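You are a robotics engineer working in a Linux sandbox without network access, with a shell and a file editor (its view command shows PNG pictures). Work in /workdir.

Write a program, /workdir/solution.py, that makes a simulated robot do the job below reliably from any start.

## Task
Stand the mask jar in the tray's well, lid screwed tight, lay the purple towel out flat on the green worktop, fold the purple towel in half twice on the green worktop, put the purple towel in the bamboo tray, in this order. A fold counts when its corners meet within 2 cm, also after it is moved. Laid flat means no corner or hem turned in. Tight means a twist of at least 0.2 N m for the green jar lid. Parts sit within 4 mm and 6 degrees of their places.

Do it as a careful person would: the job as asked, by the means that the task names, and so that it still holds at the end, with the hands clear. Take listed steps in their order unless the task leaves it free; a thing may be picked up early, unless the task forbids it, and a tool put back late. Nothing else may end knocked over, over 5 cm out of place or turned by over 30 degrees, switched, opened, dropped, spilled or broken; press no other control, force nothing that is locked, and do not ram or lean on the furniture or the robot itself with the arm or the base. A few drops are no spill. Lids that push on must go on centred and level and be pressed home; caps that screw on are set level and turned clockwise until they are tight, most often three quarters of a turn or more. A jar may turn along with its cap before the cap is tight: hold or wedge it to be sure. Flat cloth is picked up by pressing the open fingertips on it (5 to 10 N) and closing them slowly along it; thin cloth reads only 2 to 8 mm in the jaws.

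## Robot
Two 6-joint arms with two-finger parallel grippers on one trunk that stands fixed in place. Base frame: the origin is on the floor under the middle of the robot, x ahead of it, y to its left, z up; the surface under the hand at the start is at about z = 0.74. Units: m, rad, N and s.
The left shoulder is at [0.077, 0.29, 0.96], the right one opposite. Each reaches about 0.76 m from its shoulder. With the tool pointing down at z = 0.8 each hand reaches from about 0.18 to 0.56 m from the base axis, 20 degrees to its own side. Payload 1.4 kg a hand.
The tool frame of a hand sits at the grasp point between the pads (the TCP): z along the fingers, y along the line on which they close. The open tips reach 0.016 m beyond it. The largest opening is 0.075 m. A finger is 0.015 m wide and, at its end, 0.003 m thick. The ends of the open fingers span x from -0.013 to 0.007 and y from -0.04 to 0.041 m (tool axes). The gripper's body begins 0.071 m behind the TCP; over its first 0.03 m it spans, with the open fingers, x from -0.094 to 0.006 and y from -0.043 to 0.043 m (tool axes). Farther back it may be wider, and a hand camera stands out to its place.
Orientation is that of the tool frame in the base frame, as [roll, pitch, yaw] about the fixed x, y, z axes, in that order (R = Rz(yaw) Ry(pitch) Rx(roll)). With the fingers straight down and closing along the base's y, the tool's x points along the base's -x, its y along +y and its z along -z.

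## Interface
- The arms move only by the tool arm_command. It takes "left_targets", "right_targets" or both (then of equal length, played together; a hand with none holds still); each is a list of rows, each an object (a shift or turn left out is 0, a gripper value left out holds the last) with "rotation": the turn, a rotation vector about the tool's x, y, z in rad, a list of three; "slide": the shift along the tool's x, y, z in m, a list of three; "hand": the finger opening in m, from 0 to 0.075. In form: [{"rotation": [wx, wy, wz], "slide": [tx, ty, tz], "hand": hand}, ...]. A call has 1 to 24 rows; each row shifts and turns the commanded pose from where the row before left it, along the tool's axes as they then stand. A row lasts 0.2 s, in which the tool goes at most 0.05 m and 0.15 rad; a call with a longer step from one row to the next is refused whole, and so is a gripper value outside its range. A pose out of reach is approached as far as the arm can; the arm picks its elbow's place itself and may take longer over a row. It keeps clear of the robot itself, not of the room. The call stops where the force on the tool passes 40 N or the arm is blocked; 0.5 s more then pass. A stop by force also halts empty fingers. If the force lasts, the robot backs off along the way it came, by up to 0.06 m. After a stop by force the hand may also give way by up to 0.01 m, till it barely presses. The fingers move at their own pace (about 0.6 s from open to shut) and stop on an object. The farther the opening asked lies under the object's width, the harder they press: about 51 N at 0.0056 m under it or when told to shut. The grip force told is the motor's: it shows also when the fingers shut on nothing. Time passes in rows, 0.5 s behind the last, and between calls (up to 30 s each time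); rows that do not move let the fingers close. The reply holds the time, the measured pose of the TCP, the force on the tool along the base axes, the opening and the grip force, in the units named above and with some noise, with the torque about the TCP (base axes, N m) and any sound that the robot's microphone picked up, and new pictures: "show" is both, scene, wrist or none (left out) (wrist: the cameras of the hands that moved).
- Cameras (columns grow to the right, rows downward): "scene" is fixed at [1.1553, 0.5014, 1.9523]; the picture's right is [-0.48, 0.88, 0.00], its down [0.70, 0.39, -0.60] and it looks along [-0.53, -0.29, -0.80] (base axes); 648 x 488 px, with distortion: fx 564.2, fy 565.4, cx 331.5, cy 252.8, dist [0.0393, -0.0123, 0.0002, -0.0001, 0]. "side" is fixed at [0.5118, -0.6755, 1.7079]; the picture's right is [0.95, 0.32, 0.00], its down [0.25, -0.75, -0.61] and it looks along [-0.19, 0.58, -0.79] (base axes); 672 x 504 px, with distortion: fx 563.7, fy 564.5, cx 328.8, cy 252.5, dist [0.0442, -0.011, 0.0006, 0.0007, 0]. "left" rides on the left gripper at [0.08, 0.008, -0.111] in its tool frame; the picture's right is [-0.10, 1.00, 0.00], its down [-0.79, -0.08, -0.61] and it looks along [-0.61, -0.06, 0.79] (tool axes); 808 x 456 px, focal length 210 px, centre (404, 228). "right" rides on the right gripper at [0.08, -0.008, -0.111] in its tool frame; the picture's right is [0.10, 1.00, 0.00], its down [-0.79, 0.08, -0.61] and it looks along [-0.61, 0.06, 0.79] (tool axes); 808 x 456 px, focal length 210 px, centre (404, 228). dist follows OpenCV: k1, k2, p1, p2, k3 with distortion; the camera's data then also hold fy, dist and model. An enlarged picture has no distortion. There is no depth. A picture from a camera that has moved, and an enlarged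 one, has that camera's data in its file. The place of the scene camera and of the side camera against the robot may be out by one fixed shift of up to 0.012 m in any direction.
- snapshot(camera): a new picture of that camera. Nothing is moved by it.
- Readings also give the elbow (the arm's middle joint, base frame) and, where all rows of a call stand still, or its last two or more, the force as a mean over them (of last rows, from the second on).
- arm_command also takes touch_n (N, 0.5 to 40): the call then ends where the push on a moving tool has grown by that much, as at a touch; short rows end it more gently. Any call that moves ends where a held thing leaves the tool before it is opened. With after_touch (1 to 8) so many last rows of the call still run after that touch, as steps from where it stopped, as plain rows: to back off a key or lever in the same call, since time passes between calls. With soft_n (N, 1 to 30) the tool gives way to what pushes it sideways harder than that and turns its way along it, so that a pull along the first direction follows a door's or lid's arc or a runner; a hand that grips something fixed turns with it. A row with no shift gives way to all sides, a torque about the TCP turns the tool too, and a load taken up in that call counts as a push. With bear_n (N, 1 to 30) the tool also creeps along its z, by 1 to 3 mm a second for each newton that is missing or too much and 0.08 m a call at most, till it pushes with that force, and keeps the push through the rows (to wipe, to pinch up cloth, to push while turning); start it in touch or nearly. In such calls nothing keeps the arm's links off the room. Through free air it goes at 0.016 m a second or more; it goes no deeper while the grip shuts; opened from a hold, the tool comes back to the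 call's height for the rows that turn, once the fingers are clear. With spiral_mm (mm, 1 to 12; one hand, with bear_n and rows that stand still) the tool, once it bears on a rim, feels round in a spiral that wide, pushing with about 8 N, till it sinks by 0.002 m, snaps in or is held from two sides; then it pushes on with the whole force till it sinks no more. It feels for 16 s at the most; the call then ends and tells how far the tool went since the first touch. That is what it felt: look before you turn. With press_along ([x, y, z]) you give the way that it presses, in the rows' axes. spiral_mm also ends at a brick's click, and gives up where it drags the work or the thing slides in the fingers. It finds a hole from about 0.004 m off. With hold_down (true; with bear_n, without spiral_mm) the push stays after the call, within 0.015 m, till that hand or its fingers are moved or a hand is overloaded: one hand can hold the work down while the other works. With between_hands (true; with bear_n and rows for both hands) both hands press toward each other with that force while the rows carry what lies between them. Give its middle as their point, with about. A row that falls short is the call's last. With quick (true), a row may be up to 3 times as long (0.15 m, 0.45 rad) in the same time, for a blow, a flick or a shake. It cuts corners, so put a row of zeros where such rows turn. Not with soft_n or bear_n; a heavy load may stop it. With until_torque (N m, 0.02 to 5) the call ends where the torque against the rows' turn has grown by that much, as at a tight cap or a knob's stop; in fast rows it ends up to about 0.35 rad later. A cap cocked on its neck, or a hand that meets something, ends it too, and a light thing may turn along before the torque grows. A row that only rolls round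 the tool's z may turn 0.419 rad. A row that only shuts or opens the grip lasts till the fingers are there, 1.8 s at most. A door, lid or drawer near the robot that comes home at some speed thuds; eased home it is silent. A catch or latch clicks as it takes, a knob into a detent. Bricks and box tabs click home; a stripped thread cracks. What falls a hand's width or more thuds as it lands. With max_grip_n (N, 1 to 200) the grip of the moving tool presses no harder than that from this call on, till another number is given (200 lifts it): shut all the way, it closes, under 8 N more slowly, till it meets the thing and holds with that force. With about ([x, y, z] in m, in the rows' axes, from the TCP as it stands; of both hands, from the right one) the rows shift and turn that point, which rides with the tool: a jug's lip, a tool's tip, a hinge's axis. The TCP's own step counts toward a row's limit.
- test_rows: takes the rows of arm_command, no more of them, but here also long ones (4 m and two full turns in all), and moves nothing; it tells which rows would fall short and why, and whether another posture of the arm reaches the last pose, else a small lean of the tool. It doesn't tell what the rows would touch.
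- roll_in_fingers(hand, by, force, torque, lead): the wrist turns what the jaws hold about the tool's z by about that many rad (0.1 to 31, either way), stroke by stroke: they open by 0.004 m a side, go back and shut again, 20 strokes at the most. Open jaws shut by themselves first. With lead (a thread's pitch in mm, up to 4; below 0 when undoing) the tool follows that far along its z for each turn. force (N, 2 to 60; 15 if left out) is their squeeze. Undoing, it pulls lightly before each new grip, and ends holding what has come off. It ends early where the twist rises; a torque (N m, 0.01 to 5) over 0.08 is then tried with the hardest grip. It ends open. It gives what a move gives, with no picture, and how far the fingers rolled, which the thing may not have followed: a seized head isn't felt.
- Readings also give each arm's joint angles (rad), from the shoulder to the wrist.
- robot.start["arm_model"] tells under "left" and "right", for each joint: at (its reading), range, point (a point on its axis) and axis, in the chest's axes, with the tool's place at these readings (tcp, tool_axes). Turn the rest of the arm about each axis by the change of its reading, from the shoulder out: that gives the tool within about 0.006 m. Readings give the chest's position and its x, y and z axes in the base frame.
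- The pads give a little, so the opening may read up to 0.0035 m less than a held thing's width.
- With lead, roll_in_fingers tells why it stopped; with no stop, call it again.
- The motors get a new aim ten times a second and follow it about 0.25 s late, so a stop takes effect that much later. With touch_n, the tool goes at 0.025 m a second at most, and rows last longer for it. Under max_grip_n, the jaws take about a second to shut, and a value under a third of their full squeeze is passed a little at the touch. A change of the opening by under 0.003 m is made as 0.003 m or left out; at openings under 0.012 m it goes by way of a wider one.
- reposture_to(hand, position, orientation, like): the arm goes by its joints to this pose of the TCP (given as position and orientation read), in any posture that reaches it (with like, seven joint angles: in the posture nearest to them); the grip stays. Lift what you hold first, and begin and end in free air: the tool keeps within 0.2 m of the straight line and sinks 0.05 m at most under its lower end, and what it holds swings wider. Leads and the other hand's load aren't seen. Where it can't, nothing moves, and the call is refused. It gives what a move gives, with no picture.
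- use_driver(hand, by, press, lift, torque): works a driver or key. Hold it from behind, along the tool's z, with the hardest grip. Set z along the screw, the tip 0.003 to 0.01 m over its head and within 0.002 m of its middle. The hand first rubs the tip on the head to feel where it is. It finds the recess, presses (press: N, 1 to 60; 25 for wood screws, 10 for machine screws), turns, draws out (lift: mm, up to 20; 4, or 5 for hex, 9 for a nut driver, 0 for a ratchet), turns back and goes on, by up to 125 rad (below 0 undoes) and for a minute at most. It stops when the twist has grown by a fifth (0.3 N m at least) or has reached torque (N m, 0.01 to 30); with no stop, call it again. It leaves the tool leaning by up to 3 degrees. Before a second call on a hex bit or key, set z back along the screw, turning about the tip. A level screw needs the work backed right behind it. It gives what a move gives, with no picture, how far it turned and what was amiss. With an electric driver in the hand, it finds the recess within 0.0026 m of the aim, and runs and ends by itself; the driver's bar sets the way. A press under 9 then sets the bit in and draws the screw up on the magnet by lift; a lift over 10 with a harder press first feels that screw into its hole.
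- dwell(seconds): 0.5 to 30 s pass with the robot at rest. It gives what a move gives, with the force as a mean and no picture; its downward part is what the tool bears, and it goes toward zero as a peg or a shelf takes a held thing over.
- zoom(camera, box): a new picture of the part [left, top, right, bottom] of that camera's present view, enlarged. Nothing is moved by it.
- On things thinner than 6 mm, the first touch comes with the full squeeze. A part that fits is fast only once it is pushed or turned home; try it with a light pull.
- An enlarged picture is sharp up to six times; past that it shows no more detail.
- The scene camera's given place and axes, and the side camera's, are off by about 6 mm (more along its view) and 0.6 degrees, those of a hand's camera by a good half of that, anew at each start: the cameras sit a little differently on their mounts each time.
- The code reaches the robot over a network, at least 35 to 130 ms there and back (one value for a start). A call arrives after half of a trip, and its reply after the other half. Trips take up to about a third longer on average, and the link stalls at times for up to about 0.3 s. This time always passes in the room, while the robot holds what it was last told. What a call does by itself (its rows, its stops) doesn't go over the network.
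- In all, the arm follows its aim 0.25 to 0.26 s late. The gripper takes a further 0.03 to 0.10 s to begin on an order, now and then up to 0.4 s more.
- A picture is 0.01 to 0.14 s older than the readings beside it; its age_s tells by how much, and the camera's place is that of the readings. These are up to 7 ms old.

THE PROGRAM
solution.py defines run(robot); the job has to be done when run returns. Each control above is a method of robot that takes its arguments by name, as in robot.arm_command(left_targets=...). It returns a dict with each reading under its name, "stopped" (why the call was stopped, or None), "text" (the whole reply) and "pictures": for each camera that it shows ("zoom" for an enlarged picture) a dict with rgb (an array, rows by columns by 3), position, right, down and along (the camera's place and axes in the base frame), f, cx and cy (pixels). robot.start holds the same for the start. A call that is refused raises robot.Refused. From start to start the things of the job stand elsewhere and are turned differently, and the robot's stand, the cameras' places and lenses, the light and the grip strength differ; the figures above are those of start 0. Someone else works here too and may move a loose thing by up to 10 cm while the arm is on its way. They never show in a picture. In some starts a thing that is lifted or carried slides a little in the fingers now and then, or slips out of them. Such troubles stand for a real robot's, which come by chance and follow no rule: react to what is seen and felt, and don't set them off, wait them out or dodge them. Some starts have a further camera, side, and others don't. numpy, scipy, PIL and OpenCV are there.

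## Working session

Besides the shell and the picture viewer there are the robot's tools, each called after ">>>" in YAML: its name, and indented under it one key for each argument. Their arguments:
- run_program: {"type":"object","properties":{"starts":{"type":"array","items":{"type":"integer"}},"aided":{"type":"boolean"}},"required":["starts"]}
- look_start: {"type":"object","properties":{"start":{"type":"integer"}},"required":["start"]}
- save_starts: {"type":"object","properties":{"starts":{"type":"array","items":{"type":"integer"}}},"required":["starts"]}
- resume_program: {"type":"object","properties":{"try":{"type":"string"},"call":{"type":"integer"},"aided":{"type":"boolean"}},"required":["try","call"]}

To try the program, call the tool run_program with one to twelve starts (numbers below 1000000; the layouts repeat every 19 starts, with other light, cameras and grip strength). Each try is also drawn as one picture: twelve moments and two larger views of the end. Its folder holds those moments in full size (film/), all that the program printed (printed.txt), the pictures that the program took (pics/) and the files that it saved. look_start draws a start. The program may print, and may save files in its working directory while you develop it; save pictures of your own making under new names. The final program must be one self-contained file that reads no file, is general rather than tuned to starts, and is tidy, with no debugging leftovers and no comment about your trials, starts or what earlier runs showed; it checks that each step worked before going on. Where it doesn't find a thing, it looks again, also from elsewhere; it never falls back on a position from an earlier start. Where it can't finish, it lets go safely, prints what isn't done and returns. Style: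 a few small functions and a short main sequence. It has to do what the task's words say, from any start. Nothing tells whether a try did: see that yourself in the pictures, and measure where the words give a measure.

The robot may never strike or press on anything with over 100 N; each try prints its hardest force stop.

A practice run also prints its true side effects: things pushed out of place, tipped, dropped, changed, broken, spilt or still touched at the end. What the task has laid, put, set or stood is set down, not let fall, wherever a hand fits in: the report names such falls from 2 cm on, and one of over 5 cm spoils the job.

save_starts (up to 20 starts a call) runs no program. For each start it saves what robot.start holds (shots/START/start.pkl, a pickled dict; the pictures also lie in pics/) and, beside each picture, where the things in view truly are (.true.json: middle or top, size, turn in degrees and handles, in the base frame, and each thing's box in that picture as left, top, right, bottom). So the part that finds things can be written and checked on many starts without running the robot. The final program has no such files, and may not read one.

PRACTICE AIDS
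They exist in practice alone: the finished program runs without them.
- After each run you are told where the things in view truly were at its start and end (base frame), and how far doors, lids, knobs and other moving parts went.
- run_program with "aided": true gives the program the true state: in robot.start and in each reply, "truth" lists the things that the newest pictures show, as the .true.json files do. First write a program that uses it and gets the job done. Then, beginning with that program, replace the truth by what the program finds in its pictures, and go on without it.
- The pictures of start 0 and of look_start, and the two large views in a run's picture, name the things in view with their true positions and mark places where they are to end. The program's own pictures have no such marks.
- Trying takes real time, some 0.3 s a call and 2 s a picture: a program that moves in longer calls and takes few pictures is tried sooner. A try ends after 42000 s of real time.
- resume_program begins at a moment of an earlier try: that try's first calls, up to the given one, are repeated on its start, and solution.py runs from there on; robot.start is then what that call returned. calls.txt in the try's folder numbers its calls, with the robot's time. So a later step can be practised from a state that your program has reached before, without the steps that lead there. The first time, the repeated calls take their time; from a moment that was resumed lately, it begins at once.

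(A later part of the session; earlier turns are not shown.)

View /workdir/pics/m.png

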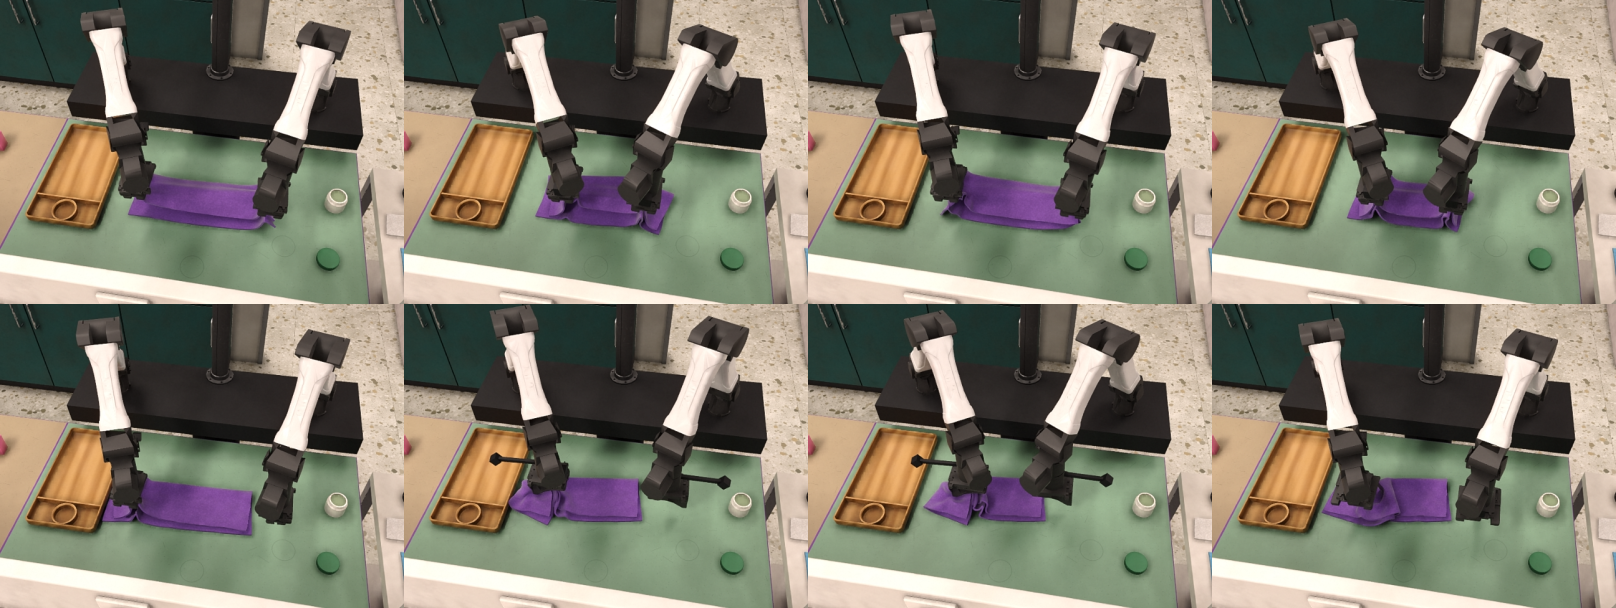

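```bash
cd /workdir; ls -la dev dev/parts; cat dev/parts/a_motion.py
```

```text
dev:
total 212
drwxr-xr-x 3 agent agent  4096 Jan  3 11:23 .
drwxr-xr-x 7 agent agent  4096 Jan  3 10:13 ..
-rw-r--r-- 1 agent agent  6328 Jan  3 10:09 ba.py
-rw-r--r-- 1 agent agent   285 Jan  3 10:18 build.py
-rw-r--r-- 1 agent agent  3289 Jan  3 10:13 cal1.py
-rw-r--r-- 1 agent agent  3799 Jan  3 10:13 cal2.py
-rw-r--r-- 1 agent agent  4646 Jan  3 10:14 cal3.py
-rw-r--r-- 1 agent agent  1420 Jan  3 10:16 col.py
-rw-r--r-- 1 agent agent  2232 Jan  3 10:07 exp1.py
-rw-r--r-- 1 agent agent   705 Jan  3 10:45 exp10.py
-rw-r--r-- 1 agent agent   808 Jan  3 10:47 exp11.py
-rw-r--r-- 1 agent agent  1657 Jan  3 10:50 exp12.py
-rw-r--r-- 1 agent agent  1164 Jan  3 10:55 exp13.py
-rw-r--r-- 1 agent agent  1637 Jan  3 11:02 exp14.py
-rw-r--r-- 1 agent agent  1348 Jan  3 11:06 exp15.py
-rw-r--r-- 1 agent agent   870 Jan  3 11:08 exp16.py
-rw-r--r-- 1 agent agent  1144 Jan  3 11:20 exp17.py
-rw-r--r-- 1 agent agent  1010 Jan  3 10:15 exp2.py
-rw-r--r-- 1 agent agent   951 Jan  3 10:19 exp3.py
-rw-r--r-- 1 agent agent  1503 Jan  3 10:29 exp4.py
-rw-r--r-- 1 agent agent  1456 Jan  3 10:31 exp5.py
-rw-r--r-- 1 agent agent  1333 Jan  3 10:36 exp6.py
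-rw-r--r-- 1 agent agent  1226 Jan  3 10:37 exp7.py
-rw-r--r-- 1 agent agent   629 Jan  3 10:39 exp8.py
-rw-r--r-- 1 agent agent  1192 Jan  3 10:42 exp9.py
-rw-r--r-- 1 agent agent  1140 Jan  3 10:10 fit1.py
-rw-r--r-- 1 agent agent  1307 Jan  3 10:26 fit2.py
-rw-r--r-- 1 agent agent  1423 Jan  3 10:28 fit3.py
-rw-r--r-- 1 agent agent  2613 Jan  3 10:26 free_ba.py
-rw-r--r-- 1 agent agent  5323 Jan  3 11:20 harness.py
-rw-r--r-- 1 agent agent   827 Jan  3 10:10 kin.py
-rw-r--r-- 1 agent agent 26144 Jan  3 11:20 lib.py
-rw-r--r-- 1 agent agent   407 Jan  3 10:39 mv.py
-rw-r--r-- 1 agent agent   870 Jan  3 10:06 ov.py
drwxr-xr-x 2 agent agent  4096 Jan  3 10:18 parts
-rw-r--r-- 1 agent agent   480 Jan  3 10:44 reach.py
-rw-r--r-- 1 agent agent    89 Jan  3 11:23 sd.sh
-rw-r--r-- 1 agent agent   966 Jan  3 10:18 tcal.py
-rw-r--r-- 1 agent agent   721 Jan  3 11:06 tik.py
-rw-r--r-- 1 agent agent   480 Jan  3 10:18 tips.py
-rw-r--r-- 1 agent agent  1368 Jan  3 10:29 util.py
-rw-r--r-- 1 agent agent   336 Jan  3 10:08 v1.py
-rw-r--r-- 1 agent agent   370 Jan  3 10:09 v2.py
-rw-r--r-- 1 agent agent   653 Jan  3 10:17 v3.py

dev/parts:
total 40
drwxr-xr-x 2 agent agent  4096 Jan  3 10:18 .
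drwxr-xr-x 3 agent agent  4096 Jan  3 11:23 ..
-rw-r--r-- 1 agent agent  9722 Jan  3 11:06 a_motion.py
-rw-r--r-- 1 agent agent 16422 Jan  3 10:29 b_vision.py
"""Close the mask jar and stand it in the tray's well; spread the towel, fold it twice and lay it in the tray."""
import cv2
import numpy as np
from scipy import ndimage
from scipy.optimize import least_squares
from scipy.spatial.transform import Rotation

TOP = 0.74                      # height of the worktop
TIP = 0.016                     # how far the fingertips reach beyond the TCP
OPEN = 0.075
JOINTS = [0, 1, 3, 4, 5, 6]     # the readings that belong to real joints
STRAIGHTEST = 0.55              # the least elbow reading that is used
UP = np.array([0.0, 0.0, 1.0])


class Failed(Exception):
    """A step could not be done."""


# ---------------------------------------------------------------- geometry

def turn(vector):
    return cv2.Rodrigues(np.asarray(vector, float))[0]


def turn_between(first, second):
    return Rotation.from_matrix(second @ first.T).as_rotvec()


def facing(yaw=0.0, pitch=0.0, roll=0.0):
    """Fingers down, the camera looking toward yaw; pitch swings the fingertips that way."""
    return turn([0, 0, yaw]) @ turn([0, -pitch, 0]) @ turn([roll, 0, 0]) @ np.diag([-1.0, 1.0, -1.0])


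def at(point, height):
    """The place that lies by height over the worktop at a point of it."""
    return np.array([point[0], point[1], TOP + height])


def norm(vector):
    return np.linalg.norm(vector, axis=-1)


def unit(vector):
    return vector / np.maximum(norm(vector), 1e-9)[..., None]


def heading(vector):
    return np.arctan2(vector[1], vector[0])


def toward(angle):
    return np.array([np.cos(angle), np.sin(angle)])


def wrap(angle):
    return (angle + np.pi) % (2 * np.pi) - np.pi


def square_up(matrix):
    u, _, v = np.linalg.svd(matrix)
    return u @ v


# ---------------------------------------------------------------- arms

class Arm:
    """One arm's kinematics, with the errors of its readings: joint zeros, base place and tilt, camera mount."""

    def __init__(self, side, start):
        model = start["arm_model"][side]
        chest = np.array(start["chest position"])
        self.side, self.sign = side, 1 if side == "left" else -1
        self.zero = np.array(model["at"])[JOINTS]
        self.limits = np.array(model["range"])[JOINTS]
        self.points = np.array(model["point"])[JOINTS] + chest
        self.axes = unit(np.array(model["axis"])[JOINTS])
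        self.tool = np.array(model["tcp"]) + chest, square_up(np.array(model["tool_axes"]).T)
        self.errors = np.zeros(17)
        self.read(start)
        self.aim = self.measured

    def read(self, reply):
        self.reply = reply
        self.joints = np.array(reply[self.side + "_joint angles"])[JOINTS]
        self.measured = (np.array(reply[self.side + "_position"]),
                         Rotation.from_euler("xyz", reply[self.side + "_orientation"]).as_matrix())
        self.gap = reply[self.side + "_finger_gap"]

    def chain(self, joints):
        axes, shift, points, ways = np.eye(3), np.zeros(3), [], []
        for point, axis, angle in zip(self.points, self.axes, joints - self.zero):
            points.append(axes @ point + shift)
            ways.append(axes @ axis)
            step = turn(axis * angle)
            shift, axes = shift + axes @ (point - step @ point), axes @ step
        return axes @ self.tool[0] + shift, axes @ self.tool[1], np.array(points), np.array(ways)

    def corrected(self, joints, place, axes, errors, mount=False):
        """Where a frame that rides on the hand truly is, given where it was read."""
        read, true = self.chain(joints), self.chain(joints + errors[:6])
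        place, axes = read[1].T @ (place - read[0]), read[1].T @ axes
        if mount:
            place, axes = place + errors[11:14], turn(errors[14:17]) @ axes
        tilt = turn([*errors[9:11], 0])
        place = true[0] + true[1] @ place - self.points[0]
        return self.points[0] + errors[6:9] + tilt @ place, tilt @ true[1] @ axes

    @property
    def pose(self):
        return self.corrected(self.joints, *self.measured, self.errors)

    def solve(self, place, axes):
        """The joint readings at which the tool truly has this pose, or None where it is out of reach."""
        tilt = turn([*self.errors[9:11], 0])
        place, axes = self.points[0] + tilt.T @ (place - self.points[0] - self.errors[6:9]), tilt.T @ axes
        wrist = place - 0.044 * axes[:, 0] - 0.186 * axes[:, 2] - self.points[0]
        swing = heading(wrist)
        x, y, z = (turn([0, 0, -swing]) @ axes).T
        joints = np.array([-self.sign * swing, 0.5, 1.5, 1.0 - np.arctan2(z[0], -z[2]),
                           np.pi / 2 - self.sign * np.arcsin(z[1]), self.sign * np.arctan2(-x[1], y[1])])
        for _ in range(30):
            now, now_axes, points, ways = self.chain(joints)
            miss = np.r_[place - now, turn_between(now_axes, axes)]
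            if norm(miss) < 1e-5:
                joints = joints - self.errors[:6]
                inside = (joints > self.limits[:, 0] + 0.04) & (joints < self.limits[:, 1] - 0.04)
                return joints if inside.all() and joints[2] > STRAIGHTEST else None
            slope = np.c_[np.cross(ways, now - points), ways].T
            step = np.linalg.solve(slope.T @ slope + 1e-6 * np.eye(6), slope.T @ miss)
            joints = joints + step * min(1.0, 0.4 / abs(step).max())
        return None

    def reaches(self, *poses):
        return all(self.solve(*pose) is not None for pose in poses)

    def lean(self, place, axes):
        """The axes with the fingertips swung outward no more than it takes to reach the place."""
        across = np.cross(unit((place - self.points[0]) * [1, 1, 0]), UP)
        for angle in np.arange(0, 1.5, 0.04):
            if self.reaches((place, turn(angle * across) @ axes)):
                return turn(angle * across) @ axes
        raise Failed(f"the {self.side} hand can't reach {np.round(place, 2)}")

    def rows_to(self, poses):
        """The rows that lead the commanded pose through these true poses, and the pose at which they leave it."""
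        rows, aim = [], self.aim
        for place, axes in poses:
            goal = self.chain(self.solve(place, self.lean(place, axes)))[:2]
            rows.append({"slide": (aim[1].T @ (goal[0] - aim[0])).tolist(),
                         "rotation": (aim[1].T @ turn_between(aim[1], goal[1])).tolist()})
            aim = goal
        return rows, aim

    @property
    def aimed(self):
        return self.corrected(self.joints, *self.aim, self.errors)

    def give(self, place, force):
        """How far below a surface the soft arm has to be aimed to press on it with this force."""
        return force * norm(np.array(place[:2]) - self.points[1, :2]) ** 2 / 60


def blend(first, second, share):
    return first[0] + share * (second[0] - first[0]), turn(share * turn_between(first[1], second[1])) @ first[1]


def fill_in(paths, step):
    """The arms' paths with poses put between, so that they keep pace and no row is longer than step."""
    poses, last = {arm: [] for arm in paths}, {arm: arm.aimed for arm in paths}
    for goals in zip(*paths.values()):
        goals = dict(zip(paths, goals))
        count = max(max(norm(goal[0] - last[arm][0]), norm(turn_between(last[arm][1], goal[1])) * 0.27) / step
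                    for arm, goal in goals.items())
        count = max(1, int(np.ceil(count)))
        for arm, goal in goals.items():
            poses[arm] += [blend(last[arm], goal, (i + 1) / count) for i in range(count)]
        last = goals
    return poses


class Body:
    """The robot, moved in true poses."""

    def __init__(self, robot):
        self.robot = robot
        self.left, self.right = self.arms = Arm("left", robot.start), Arm("right", robot.start)
        self.reply = robot.start

    def other(self, arm):
        return self.right if arm is self.left else self.left

    def take(self, reply):
        self.reply = reply
        for arm in self.arms:
            arm.read(reply)
        return reply

    def send(self, rows, **options):
        """Plays rows for one or both arms; gives why they were cut short, or None."""
        for first in range(0, max(map(len, rows.values())), 24):
            targets = {arm.side + "_targets": part[first:first + 24] for arm, part in rows.items()}
            reply = self.take(self.robot.arm_command(**targets, **options))
            if reply["stopped"] or "approached as far as" in reply["text"]:
                for arm in rows:
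                    arm.aim = arm.measured
                return reply["stopped"] or "out of reach"
        return None

    def move(self, paths, step=0.035, hand=None, rest=1, **options):
        """Takes the arms through their poses together. hand: an opening, or those at the start and the end."""
        for _ in range(6):
            plans = {arm: arm.rows_to(poses) for arm, poses in fill_in(paths, step).items()}
            if all(norm(row["slide"]) < 0.049 and norm(row["rotation"]) < 0.148 for rows, _ in plans.values() for row in rows):
                break
            step *= 0.8
        else:
            raise Failed("no smooth path was found")
        for arm, (rows, aim) in plans.items():
            arm.aim = aim
            if hand is not None:
                for row, opening in zip(rows, np.linspace(*np.broadcast_to(hand, 2), len(rows) + 1)[1:]):
                    row["hand"] = float(opening)
        return self.send({arm: rows + [{}] * rest for arm, (rows, _) in plans.items()}, **options)

    def go(self, arm, *poses, **options):
        return self.move({arm: poses}, **options)

    def grip(self, arms, opening, force=200):
        return self.send({arm: [{"hand": opening}] for arm in arms}, max_grip_n=force)
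```

```bash
cd /workdir; cat dev/parts/b_vision.py; cat dev/harness.py; cat dev/exp17.py; cat dev/build.py dev/sd.sh dev/mv.py dev/util.py
```

```text
# ---------------------------------------------------------------- pictures

HAND_OUTLINE = np.array([[-0.34, -0.21], [0.36, -0.21], [0.93, 0.36], [0.7, 0.9], [0.5, 1.2], [-0.5, 1.2],
                         [-0.75, 0.8], [-0.96, 0.34]])       # where a hand's camera sees its own gripper


def chroma(rgb, blur=0.8):
    """Log ratios of green to red and to blue: they hardly change with shade."""
    logs = np.log(cv2.GaussianBlur(rgb.astype(np.float32), (0, 0), blur) + 8)
    return logs[..., 1:2] - logs[..., 0::2]


def worktop_colour(pictures):
    """The commonest bright pale green, as chroma."""
    colours = np.concatenate([chroma(p["rgb"])[p["rgb"][..., 1] > 80][::5] for p in pictures])
    counts, reds, blues = np.histogram2d(*colours.T, bins=30, range=[[0.08, 0.38], [0.04, 0.28]])
    red, blue = np.unravel_index(ndimage.gaussian_filter(counts, 1).argmax(), counts.shape)
    return np.median(colours[norm(colours - [reds[red], blues[blue]]) < 0.06], axis=0)


class View:
    """A picture with its camera's true pose."""

    def __init__(self, picture, colour, arm=None):
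        self.rgb, self.arm = picture["rgb"], arm
        self.focal = np.array([picture["f"], picture.get("fy", picture["f"])])
        self.centre = np.array([picture["cx"], picture["cy"]]) - 0.5
        self.dist = picture.get("dist")
        self.given = (np.array(picture["position"], float),
                      square_up(np.c_[picture["right"], picture["down"], picture["along"]]))
        self.joints = arm.joints if arm else None
        self.place, self.axes = self.posed(arm.errors) if arm else self.given
        self.colour = colour

    def posed(self, errors):
        return self.arm.corrected(self.joints, *self.given, errors, mount=True)

    @property
    def tint(self):
        """Chroma against the worktop's."""
        return chroma(self.rgb) - self.colour

    def pixels(self, points):
        seen = (np.asarray(points, float) - self.place) @ self.axes
        flat = seen[..., :2] / np.maximum(seen[..., 2:], 1e-3)
        if self.dist is not None:
            square = np.minimum((flat ** 2).sum(-1, keepdims=True), 1.5)
            flat = flat * (1 + self.dist[0] * square + self.dist[1] * square ** 2)
        return self.centre + self.focal * flat

    def rays(self, pixels):
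        flat = bent = (np.asarray(pixels, float) - self.centre) / self.focal
        for _ in range(0 if self.dist is None else 4):
            square = (flat ** 2).sum(-1, keepdims=True)
            flat = bent / (1 + self.dist[0] * square + self.dist[1] * square ** 2)
        return np.concatenate([flat, np.ones_like(flat[..., :1])], -1) @ self.axes.T

    def ground(self, pixels, height=0.0):
        rays = self.rays(pixels)
        return self.place[:2] + rays[..., :2] * (TOP + height - self.place[2]) / rays[..., 2:]

    def beside_hand(self):
        mask = np.ones(self.rgb.shape[:2], np.uint8)
        if self.arm:
            cv2.fillPoly(mask, [np.round(self.centre + self.focal * HAND_OUTLINE).astype(np.int32)], 0)
        return mask

    def clear(self):
        """Where the picture shows something other than the black parts of the robot."""
        dark = cv2.GaussianBlur(self.rgb, (0, 0), 1).max(2) < 95
        dark &= norm(self.tint + self.colour) < 0.25
        dark = cv2.morphologyEx(dark.astype(np.uint8), cv2.MORPH_OPEN, np.ones((3, 3)))
        return cv2.dilate(dark, np.ones((5, 5))) == 0


def sample(image, pixels, outside=0.0):
    return ndimage.map_coordinates(image.astype(np.float32), [pixels[..., 1], pixels[..., 0]], order=1, cval=outside)


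class Grid:
    """A map of the worktop's plane as an array: rows along x, columns along y."""

    def __init__(self, low=(0.05, -0.65), high=(1.0, 0.7), cell=0.002):
        self.low, self.cell = np.array(low), cell
        self.shape = tuple(np.ceil((np.array(high) - low) / cell).astype(int))
        self.points = self.place(np.moveaxis(np.indices(self.shape), 0, -1))

    def place(self, index):
        return self.low + self.cell * np.asarray(index)

    def index(self, place):
        return (np.asarray(place)[..., :2] - self.low) / self.cell

    def read(self, image, places):
        return sample(image, self.index(places)[..., ::-1])

    def warp(self, view, image, height=0.0):
        pixels = view.pixels(np.dstack([self.points, np.full(self.shape, TOP + height)])).astype(np.float32)
        return cv2.remap(image.astype(np.float32), pixels, None, cv2.INTER_LINEAR)

    def share(self, views, test, height=0.0):
        """For each cell, the share of the views that see it in which it passes the test, and their number."""
        passed, seen = np.zeros(self.shape), np.zeros(self.shape)
        for view in views:
            clear = view.clear()
            passed += self.warp(view, test(view) & clear, height)
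            seen += self.warp(view, clear, height)
        return passed / np.maximum(seen, 0.5), seen


def is_worktop(view):
    return norm(view.tint) < 0.09


def largest(mask):
    labels, count = ndimage.label(mask)
    return labels == 1 + np.argmax(np.bincount(labels.ravel())[1:]) if count else mask


def steepest(image, points, normals, reach, width=2.0):
    """Along each normal, where the image rises most: that pixel, the rise, and the values before and after it."""
    steps = np.arange(-reach - width, reach + width + 0.01, 0.5)
    values = sample(image, points[:, None] + normals[:, None] * steps[:, None], np.nan)
    span = int(4 * width)
    rise = np.nan_to_num(values[:, span:] - values[:, :-span], nan=-1e3)
    best, rows = rise.argmax(1), np.arange(len(points))
    near = np.clip(best[:, None] + np.arange(-4, 5), 0, rise.shape[1] - 1)
    weight = np.maximum(rise[rows[:, None], near] - 0.6 * rise[rows, best, None], 1e-9)
    offset = -reach + 0.5 * (weight * near).sum(1) / weight.sum(1)
    inside = (best > 0) & (best < rise.shape[1] - 1) & (rise.min(1) > -1e3)
    return points + normals * offset[:, None], np.where(inside, rise[rows, best], 0.0)


def pixel_normals(view, points, along, across):
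    """The pixels of points on a line, and unit normals to it in the picture on the side of across."""
    pixels = view.pixels(points)
    normals = unit(view.pixels(points + 1e-3 * along) - pixels)[:, ::-1] * [1, -1]
    side = np.sign(((view.pixels(points + 1e-3 * across) - pixels) * normals).sum(1))
    return pixels, normals * side[:, None]


# ---------------------------------------------------------------- calibration

SURVEY = [((0.28, 0.28, 0.98), (0.0, 0.0, 0.0)), ((0.38, 0.15, 0.96), (-0.4, 0.0, 0.0)),
          ((0.46, 0.24, 0.92), (-0.9, 0.0, 0.0)), ((0.47, 0.32, 0.97), (-0.1, 0.2, 0.0)),
          ((0.38, 0.33, 0.95), (0.7, 0.0, 0.0)), ((0.36, 0.22, 0.93), (0.3, 0.35, 0.2)),
          ((0.30, 0.16, 0.93), (-0.1, 0.0, -0.25)), ((0.36, 0.25, 1.0), (-0.3, 0.0, 0.0))]
FINGERTIPS = np.array([[0.0042, -0.0395, 0.016], [0.0045, 0.0391, 0.016]])   # as the camera sees the open fingers' ends
ERROR_SIZES = np.r_[[0.007] * 3, [0.05] * 3, [0.015] * 3, [0.01] * 2, [0.005] * 3, [0.005] * 3]
PLAY = np.r_[[0.0015] * 3, [0.0004] * 3]


class Worktop:
    """The worktop's rectangle: its turn, and how far its near, far, right and left edges lie from the origin."""

    def __init__(self, numbers):
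        self.numbers = np.array(numbers, float)
        self.near, self.far, self.right, self.left = numbers[1:]
        self.axes = turn([0, 0, numbers[0]])

    def edge(self, which, shares):
        """Points along one edge, its direction, and the way inward."""
        across, along = (0, 1) if which < 2 else (1, 0)
        low, high = self.numbers[1 + 2 * along:3 + 2 * along]
        points = (self.numbers[1 + which] * self.axes[:, across] + TOP * UP
                  + np.outer(low + shares * (high - low), self.axes[:, along]))
        return points, self.axes[:, along], self.axes[:, across] * (-1) ** which

    def room(self, places):
        """How far places lie inside the edges."""
        local = np.asarray(places)[..., :2] @ self.axes[:2, :2]
        return np.minimum(local - [self.near, self.right], [self.far, self.left] - local).min(-1)


def rough_worktop(views):
    grid = Grid(cell=0.004)
    green = grid.share(views, is_worktop)[0] > 0.4
    green = largest(ndimage.binary_opening(green, iterations=2))
    if green.sum() * grid.cell ** 2 < 0.2:
        raise Failed("the green worktop was not found")
    places = grid.points[green]
    angle = (np.radians(cv2.minAreaRect(places.astype(np.float32))[2]) + np.pi / 4) % (np.pi / 2) - np.pi / 4
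    local = places @ turn([0, 0, angle])[:2, :2]
    return Worktop(np.r_[angle, np.percentile(local, [0.1, 99.9], axis=0).T.ravel()])


def worktop_edges(views, worktop, reach):
    """Rows of view, edge and the ray in the camera's axes, for the points at which the views show an edge."""
    found = []
    for number, view in enumerate(views):
        green = cv2.GaussianBlur(view.rgb.astype(np.float32) @ np.float32([-0.6, 1, -0.4]), (0, 0), 0.7)
        clear, plain = view.clear() & (view.beside_hand() > 0), is_worktop(view)
        for which in range(4):
            points, along, inward = worktop.edge(which, np.linspace(0.03, 0.97, 50))
            pixels, normals = pixel_normals(view, points, along, inward)
            pixels, rise = steepest(green, pixels, normals, reach)
            good = (rise > 10) & (sample(plain, pixels + 4 * normals) > 0.9) & (sample(clear, pixels - 3 * normals) > 0.9)
            rays = view.rays(pixels[good]) @ view.axes
            found.append(np.c_[np.tile([number, which], (len(rays), 1)), rays])
    return np.concatenate(found)


def shared_features(views):
    """Rows of two views and the rays, in their cameras' axes, to a feature that both show."""
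    sift, matcher = cv2.SIFT_create(700, contrastThreshold=0.015, enable_precise_upscale=True), cv2.BFMatcher()
    marks, rays, found = [], [], []
    for view in views:
        mask = view.beside_hand() & view.clear()
        keys, mark = sift.detectAndCompute(cv2.cvtColor(view.rgb, cv2.COLOR_RGB2GRAY), mask)
        marks.append(mark)
        rays.append(view.rays(np.reshape([key.pt for key in keys], (-1, 2))) @ view.axes)
    for i in range(len(views)):
        for j in range(i):
            if min(len(rays[i]), len(rays[j])) > 10:
                pairs = sorted((a.distance / (b.distance + 1e-6), a.queryIdx, a.trainIdx)
                               for a, b in matcher.knnMatch(marks[i], marks[j], k=2))
                found += [np.r_[i, j, rays[i][a], rays[j][b]] for ratio, a, b in pairs[:80] if ratio < 0.72]
    return np.array(found)


def seen_fingertips(views):
    """The rays, in the camera's axes, to the ends of the open fingers, which stay put while all else moves."""
    image = np.median([view.rgb[185:245, 320:490].max(2) for view in views], axis=0).astype(np.float32)
    image = cv2.resize(image, None, fx=4, fy=4, interpolation=cv2.INTER_CUBIC)
    dark = image < (np.percentile(image, 3) + np.median(image)) / 2
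    tips = []
    for first in (0, 340):
        rows, columns = np.nonzero(largest(dark[:, first:first + 340]))
        end = rows < rows.min() + 8
        tips.append([320 + (first + columns[end].mean() - 1.5) / 4, 185 + (rows.min() - 2) / 4])
    return (np.array(tips) - views[0].centre) / views[0].focal


def calibrate(arms, views):
    """Fits the arms' errors, so that all views agree on their features and on a level, square worktop."""
    pairs = shared_features(views)
    first, second = pairs[:, :2].astype(int).T
    owner = [arms.index(view.arm) for view in views]
    tips = [seen_fingertips([view for view in views if view.arm is arm]) for arm in arms]
    sizes = np.r_[ERROR_SIZES, ERROR_SIZES, np.ones(5), np.tile(PLAY, len(views))]
    focal, edges = views[0].focal[0], np.zeros((0, 5))

    def cameras(x):
        poses = [view.posed(x[17 * k:17 * k + 17]) for view, k in zip(views, owner)]
        return np.array([pose[0] for pose in poses]), np.array([pose[1] for pose in poses])

    def tip_misses(x):
        misses = []
        for k, arm in enumerate(arms):
            view, errors = views[owner.index(k)], x[17 * k:17 * k + 17]
            tool, camera = arm.corrected(view.joints, *arm.chain(view.joints)[:2], errors), view.posed(errors)
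            seen = (tool[0] + FINGERTIPS @ tool[1].T - camera[0]) @ camera[1]
            misses.append((seen[:, :2] / seen[:, 2:] - tips[k]).ravel() * focal)
        return np.concatenate(misses)

    def misses(x, places, axes):
        play = x[39:].reshape(-1, 6)
        places, axes = places + play[:, 3:], Rotation.from_rotvec(play[:, :3]).as_matrix() @ axes
        a, b = np.einsum("nij,nj->ni", axes[first], pairs[:, 2:5]), np.einsum("nij,nj->ni", axes[second], pairs[:, 5:])
        base = places[first] - places[second]
        across_a, across_b = np.cross(base, a), np.cross(base, b)
        features = (across_a * b).sum(1) / np.hypot(norm(across_a), norm(across_b) + 1e-9)
        number, which = edges[:, :2].astype(int).T
        lines = [Worktop(x[34:39]).edge(k, np.zeros(1)) for k in range(4)]
        point, along = np.array([line[0][0] for line in lines]), np.array([line[1] for line in lines])
        plane = np.einsum("nji,nj->ni", axes[number], np.cross(point[which] - places[number], along[which]))
        return focal * np.r_[features, (plane * edges[:, 2:]).sum(1) / norm(plane[:, :2])]

    def adjust(x, scales):
        for scale in scales:
            posed, nudges = cameras(x), 1e-6 * np.eye(len(x))
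            now, tip = misses(x, *posed), tip_misses(x)
            slope = np.stack([misses(x + d, *(cameras(x + d) if k < 34 else posed)) - now
                              for k, d in enumerate(nudges)], 1) / 1e-6
            tip_slope = np.stack([tip_misses(x + d) - tip if k < 34 else 0 * tip for k, d in enumerate(nudges)], 1) / 1e-6
            weight = 0.5 * scale ** 2 / (scale ** 2 + now ** 2) ** 2
            tip_weight = 4 / (1 + (tip / 10) ** 2)
            prior = np.where(sizes < 1, sizes ** -2, 0)
            x = x - np.linalg.solve((slope.T * weight) @ slope + (tip_slope.T * tip_weight) @ tip_slope + np.diag(prior + 10),
                                    slope.T @ (weight * now) + tip_slope.T @ (tip_weight * tip) + prior * x)
        for k, arm in enumerate(arms):
            arm.errors = x[17 * k:17 * k + 17]
        for view, play in zip(views, x[39:].reshape(-1, 6)):
            place, axes = view.posed(view.arm.errors)
            view.place, view.axes = place + play[3:], turn(play[:3]) @ axes
        return x, now

    x, _ = adjust(np.zeros(len(sizes)), (25, 15, 8, 4, 2, 1, 1))
    x[34:39] = rough_worktop(views).numbers
    for reach, scales in ((14, (6, 3, 2)), (5, (1.5, 1, 0.7, 0.7))):
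        edges = worktop_edges(views, Worktop(x[34:39]), reach)
        x, left = adjust(x, scales)
    if (abs(left[:len(pairs)]) < 1).sum() < 200 or (abs(left[len(pairs):]) < 1).sum() < 150:
        raise Failed("the hands' cameras could not be calibrated")
    return Worktop(x[34:39])


def survey(body):
    """Looks round with both hands, calibrates them, and gives the views."""
    replies = []
    for (x, y, z), (yaw, pitch, roll) in SURVEY:
        body.move({arm: [(np.array([x, arm.sign * y, z]), facing(arm.sign * yaw, pitch, arm.sign * roll))]
                   for arm in body.arms}, rest=2, hand=OPEN, show="wrist")
        replies.append(body.reply)
    views = []
    for arm in body.arms:
        arm.colour = worktop_colour([reply["pictures"][arm.side] for reply in replies])
        for reply in replies:
            arm.read(reply)
            views.append(View(reply["pictures"][arm.side], arm.colour, arm))
    body.worktop = calibrate(body.arms, views)
    return views


def look(body, arm, points=None):
    """A new view of a hand's camera; with points, enlarged to the part that holds them."""
    if points is None:
        return View(body.robot.snapshot(camera=arm.side)["pictures"][arm.side], arm.colour, arm)
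    whole = look(body, arm)
    pixels, size = whole.pixels(points), np.array(whole.rgb.shape[1::-1])
    half = np.clip((np.ptp(pixels, axis=0) / size).max(), 1 / 6, 1) * size / 2
    middle = np.clip((pixels.min(0) + pixels.max(0)) / 2, half, size - half)
    box = [int(round(edge)) for edge in (*(middle - half), *(middle + half))]
    return View(body.robot.zoom(camera=arm.side, box=box)["pictures"]["zoom"], arm.colour, arm)


import pickle, os, time
np.set_printoptions(suppress=True, precision=1, linewidth=200)
OUT = open('dev.txt', 'w')
def say(*a):
    print(*a, file=OUT, flush=True)
class Counting:
    def __init__(s, r): s.r = r; s.n = 0; s.truth = {}; s.note(r.start)
    def note(s, reply):
        for t in reply.get('truth') or []: s.truth[t['name']] = t
    def __getattr__(s, k):
        f = getattr(s.r, k)
        if k in ('start', 'Refused'): return f
        def g(**kw):
            s.n += 1; reply = f(**kw); s.note(reply)
            odd = [l[:300] for l in reply['text'].split('\n') if not l.startswith(('left_', 'right_', 'chest', 't:', 'left joints allow', 'right joints allow', 'stops so far', 'picture'))]
            if odd and k not in ('snapshot', 'zoom', 'test_rows'): say('  !', s.n, k, odd)
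            return reply
        return g
def save_state(b, **extra):
    st = dict(arms=[{k: v for k, v in a.__dict__.items() if k != 'reply'} for a in b.arms], top=b.worktop.numbers, n=b.robot.n, truth=b.robot.truth,
              extra={**getattr(b, 'extra', {}), **extra}, model=b.start0)
    b.extra = st['extra']
    pickle.dump(st, open(f'state_{b.robot.n}.pkl', 'wb')); say('STATE saved at call', b.robot.n)
def begin(robot, state=None):
    r = Counting(robot)
    if state is None:
        b = Body(r); b.start0 = {k: v for k, v in robot.start.items() if k != 'pictures'}; b.views = survey(b)
        T = r.truth; c = T.get('green worktop', {}).get('top'); w = b.worktop
        b.extra = {}
        if c:
            mid = np.array([w.far - .305 - .003, (w.left + w.right) / 2 + .001]); b.extra['gauge'] = (np.array(c[:2]), mid, w.numbers[0])
        save_state(b); return b
    st = pickle.load(open(state, 'rb')); b = Body.__new__(Body); b.robot = r; r.n = st['n']; r.truth = {**st['truth'], **r.truth}
    b.left, b.right = b.arms = Arm.__new__(Arm), Arm.__new__(Arm)
    for a, d in zip(b.arms, st['arms']): a.__dict__.update(d)
    b.worktop = Worktop(st['top']); b.extra = st['extra']; b.start0 = st['model']; b.reply = robot.start
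    if 'left_position' in robot.start: b.take(robot.start)
    return b
def mine(b, p):
    c, mid, yaw = b.extra['gauge']; p = np.array(p, float); out = p.copy()
    out[..., :2] = (p[..., :2] - c + mid) @ turn([0, 0, yaw])[:2, :2].T; return out
def true_of(b, name, key='centre'): return mine(b, b.robot.truth[name][key])
def keep(name, v):
    d = dict(rgb=v.rgb, focal=v.focal, centre=v.centre, dist=v.dist, place=v.place, axes=v.axes, colour=v.colour, arm=v.arm.side if v.arm else None)
    pickle.dump(d, open(name + '.view', 'wb'))
def tell(b, arm, tag=''):
    r = b.reply; s = arm.side
    say(b.robot.n, tag, 't', r['t'], 'p', (arm.pose[0] - TOP * UP) * 1e3, 'F', r.get(s + '_mean force', r[s + '_wrist_force']), 'Tq', r[s + '_wrist_torque'], 'gap', r[s + '_finger_gap'], r[s + '_grip_force'], 'miss', (arm.measured[0] - arm.aim[0]) * 1e3)
def box(c,r,h): return np.array([[c[0]+i*r,c[1]+j*r,TOP+k*h] for i in(-1,1) for j in(-1,1) for k in(0,1)])
def towel(b,tag=''):
    t=b.robot.truth['purple towel'];c=mine(b,t['own_corners'])
    say('   towel',tag,((c-TOP*UP)*1e3).round().astype(int).tolist(),'top',round(t['top_z']-TOP,3),'open',t['lies_open'],'sides',norm(c-np.roll(c,-1,0))*1e3,{k:v for k,v in t.items() if k not in('name','centre','corners','top_z','own_corners','lies_open','box')})
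    return c
def shot(b,name,cam='scene'):
    r=b.robot.snapshot(camera=cam);cv2.imwrite(name+'.png',r['pictures'][cam]['rgb'][...,::-1])
def pinch0(b,spots,opening=.04,depth=.004,rows=5):
    b.move({a:[(at(p,.06),F)] for a,(p,F) in spots.items()},hand=opening,rest=0)
    b.move({a:[(at(p,.03),F),(at(p,depth),F)] for a,(p,F) in spots.items()},rest=2,step=.015)
    for a in spots: tell(b,a,'pressed')
    b.send({a:[{'hand':h} for h in np.linspace(opening,0,rows+1)[1:].tolist()]+[{}] for a in spots},show='wrist')
    for a in spots: tell(b,a,'shut')
def depth(a,p,force): return force*norm(np.array(p[:2])-a.points[1][:2])**2/60
def pinch1(b,spots,opening=.05,force=8,layers=1,grip=30,above=.06):
    h=.018+.003*layers
    b.move({a:[(at(p,above),F)] for a,(p,F) in spots.items()},hand=opening,rest=0)
    b.move({a:[(at(p,h+.012),F),(at(p,h-depth(a,p,force)),F)] for a,(p,F) in spots.items()},rest=1,step=.015)
    for a in spots: tell(b,a,'pressed')
    b.send({a:[{'hand':0},{}] for a in spots},max_grip_n=grip)
    for a in spots: tell(b,a,'shut')
def fold1(b,c):
    L,R=b.arms;far={R:c[1,:2],L:c[2,:2]}
    P={a:far[a]+[-.033,-a.sign*.014] for a in b.arms}
    F=lambda a:facing(-a.sign*np.pi/2)
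    pinch1(b,{a:(P[a],F(a)) for a in b.arms},opening=.045)
    yc=(P[L][1]+P[R][1])/2
    def both(*path,**k): return b.move({a:[(at([x if x else P[a][0],yc+a.sign*.208 if x else P[a][1]],h),F(a)) for x,h in path] for a in b.arms},**k)
    both((0,.04),(.48,.2),(.52,.31),step=.03,rest=2)
    both((.44,.26),(.31,.13),step=.03,rest=1);shot(b,'f1a');c=towel(b)
    free={R:c[0,:2],L:c[3,:2]}
    def fin(*path,**k): return b.move({a:[(at(free[a]+[dx,-a.sign*.011],h),F(a)) for dx,h in path] for a in b.arms},**k)
    fin((-.11,.105),(-.065,.06),(-.048,.035),(-.048,.012),step=.02);shot(b,'f1b');towel(b);tell(b,L);tell(b,R)
    fin((-.014,.012),step=.006,hand=(.004,.07));tell(b,L);tell(b,R)
    fin((-.014,.06),(-.06,.16));shot(b,'f1c');return towel(b,'FOLD1')
def run(robot):
    b=begin(robot,'/workdir/runs/013_start13/state_58.pkl');L,R=b.arms
    shot(b,'s0');c=fold1(b,towel(b))
    b.go(L,(at([.35,.33],.2),facing(-.8)));save_state(b)
    e=(c[0,:2]+c[1,:2])/2;P=e+[-.068,.047]
    pinch1(b,{R:(P,facing())},opening=.075,layers=2,force=10);shot(b,'s1');towel(b);keep('p',look(b,R))
    y=-.1;F=facing(-np.pi/2)
    b.go(R,(at(P,.05),facing()),(at([.36,.0],.22),facing(-.5)),(at([.34,.0],.44),facing(-1.2)),step=.03,rest=0);shot(b,'s2');towel(b)
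    b.go(R,(at([.24,y],.44),F),step=.03,rest=4);shot(b,'s3');towel(b);tell(b,R)
    b.go(R,(at([.33,y],.385),F),(at([.53,y],.2),F),step=.03,rest=1);shot(b,'s4');c=towel(b);keep('q',look(b,R))
    free=(c[2,:2]+c[3,:2])/2;free[1]+=0
    say('free',free*1e3)
    def fin(*path,**k): return b.go(R,*[(at([free[0]+dx,y],h),F) for dx,h in path],**k)
    fin((.17,.15),(.11,.075),step=.025);shot(b,'s5');towel(b);keep('r',look(b,R))
    fin((.08,.04),(.08,.018),step=.02);shot(b,'s6');towel(b);tell(b,R)
    fin((.043,.018),step=.006,hand=(.009,.075));tell(b,R)
    fin((.043,.07),(.1,.18));shot(b,'s7');towel(b,'FOLD2');keep('t',look(b,R))
    save_state(b)
import sys,glob
src=''.join(open(f).read() for f in sorted(glob.glob('/workdir/dev/parts/*.py')))
open('/workdir/dev/lib.py','w').write(src)
if len(sys.argv)>1:
    open('/workdir/solution.py','w').write(src+''.join(open('/workdir/dev/'+f).read() for f in sys.argv[1:] if f!='final'))
sed 's/Tq \[[^]]*\]//; s/ top [0-9.]*//; s/ {}//' /workdir/runs/$1/dev.txt | cut -c1-220
import sys,os
from util import *
run=sys.argv[1];cols=int(sys.argv[2]);ims=[]
for n in sys.argv[3:]:
    p=f'/workdir/runs/{run}/{n}'
    ims.append(lview(p+'.view').rgb if os.path.exists(p+'.view') else cv2.imread(p+'.png')[...,::-1])
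W=1616//cols
ims=[cv2.resize(i,(W,int(i.shape[0]*W/i.shape[1])),interpolation=cv2.INTER_AREA) if i.shape[1]>W else i for i in ims]
montage(ims,cols,'/workdir/pics/m.png')
import json,pickle,numpy as np,cv2
def load(i): return pickle.load(open(f'/workdir/shots/{i}/start.pkl','rb'))
def truth(i):
    d={}
    for c in ['scene','side','left','right']:
        try: t=json.load(open(f'/workdir/shots/{i}/pics/000_{c}.true.json'))
        except FileNotFoundError: continue
        for k in t['things']: d.setdefault(k['name'],k)
    return d
def proj(p,X):
    X=np.atleast_2d(np.asarray(X,float))-np.asarray(p['position'])
    x=X@np.asarray(p['right']);y=X@np.asarray(p['down']);z=X@np.asarray(p['along'])
    x=x/z;y=y/z
    if 'dist' in p:
        k1,k2,p1,p2,k3=p['dist'];r=x*x+y*y;s=1+k1*r+k2*r*r+k3*r**3
        x,y=x*s+2*p1*x*y+p2*(r+2*x*x),y*s+p1*(r+2*y*y)+2*p2*x*y
    u=np.c_[p['cx']+p['f']*x,p['cy']+p.get('fy',p['f'])*y]
    u[z<0.01]=np.nan
    return u
def montage(ims,cols,path,size=None):
    if size: ims=[cv2.resize(i,size,interpolation=cv2.INTER_AREA) for i in ims]
    H=max(i.shape[0] for i in ims);W=max(i.shape[1] for i in ims)
    rows=(len(ims)+cols-1)//cols
    m=np.zeros((H*rows,W*cols,3),np.uint8)
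    for j,i in enumerate(ims):
        if i.ndim==2: i=np.dstack([i]*3)
        m[(j//cols)*H:(j//cols)*H+i.shape[0],(j%cols)*W:(j%cols)*W+i.shape[1]]=i
    cv2.imwrite(path,m[:,:,::-1])
def lview(path):
    import lib
    d=pickle.load(open(path,'rb'));v=lib.View.__new__(lib.View);v.__dict__.update(d);return v
```

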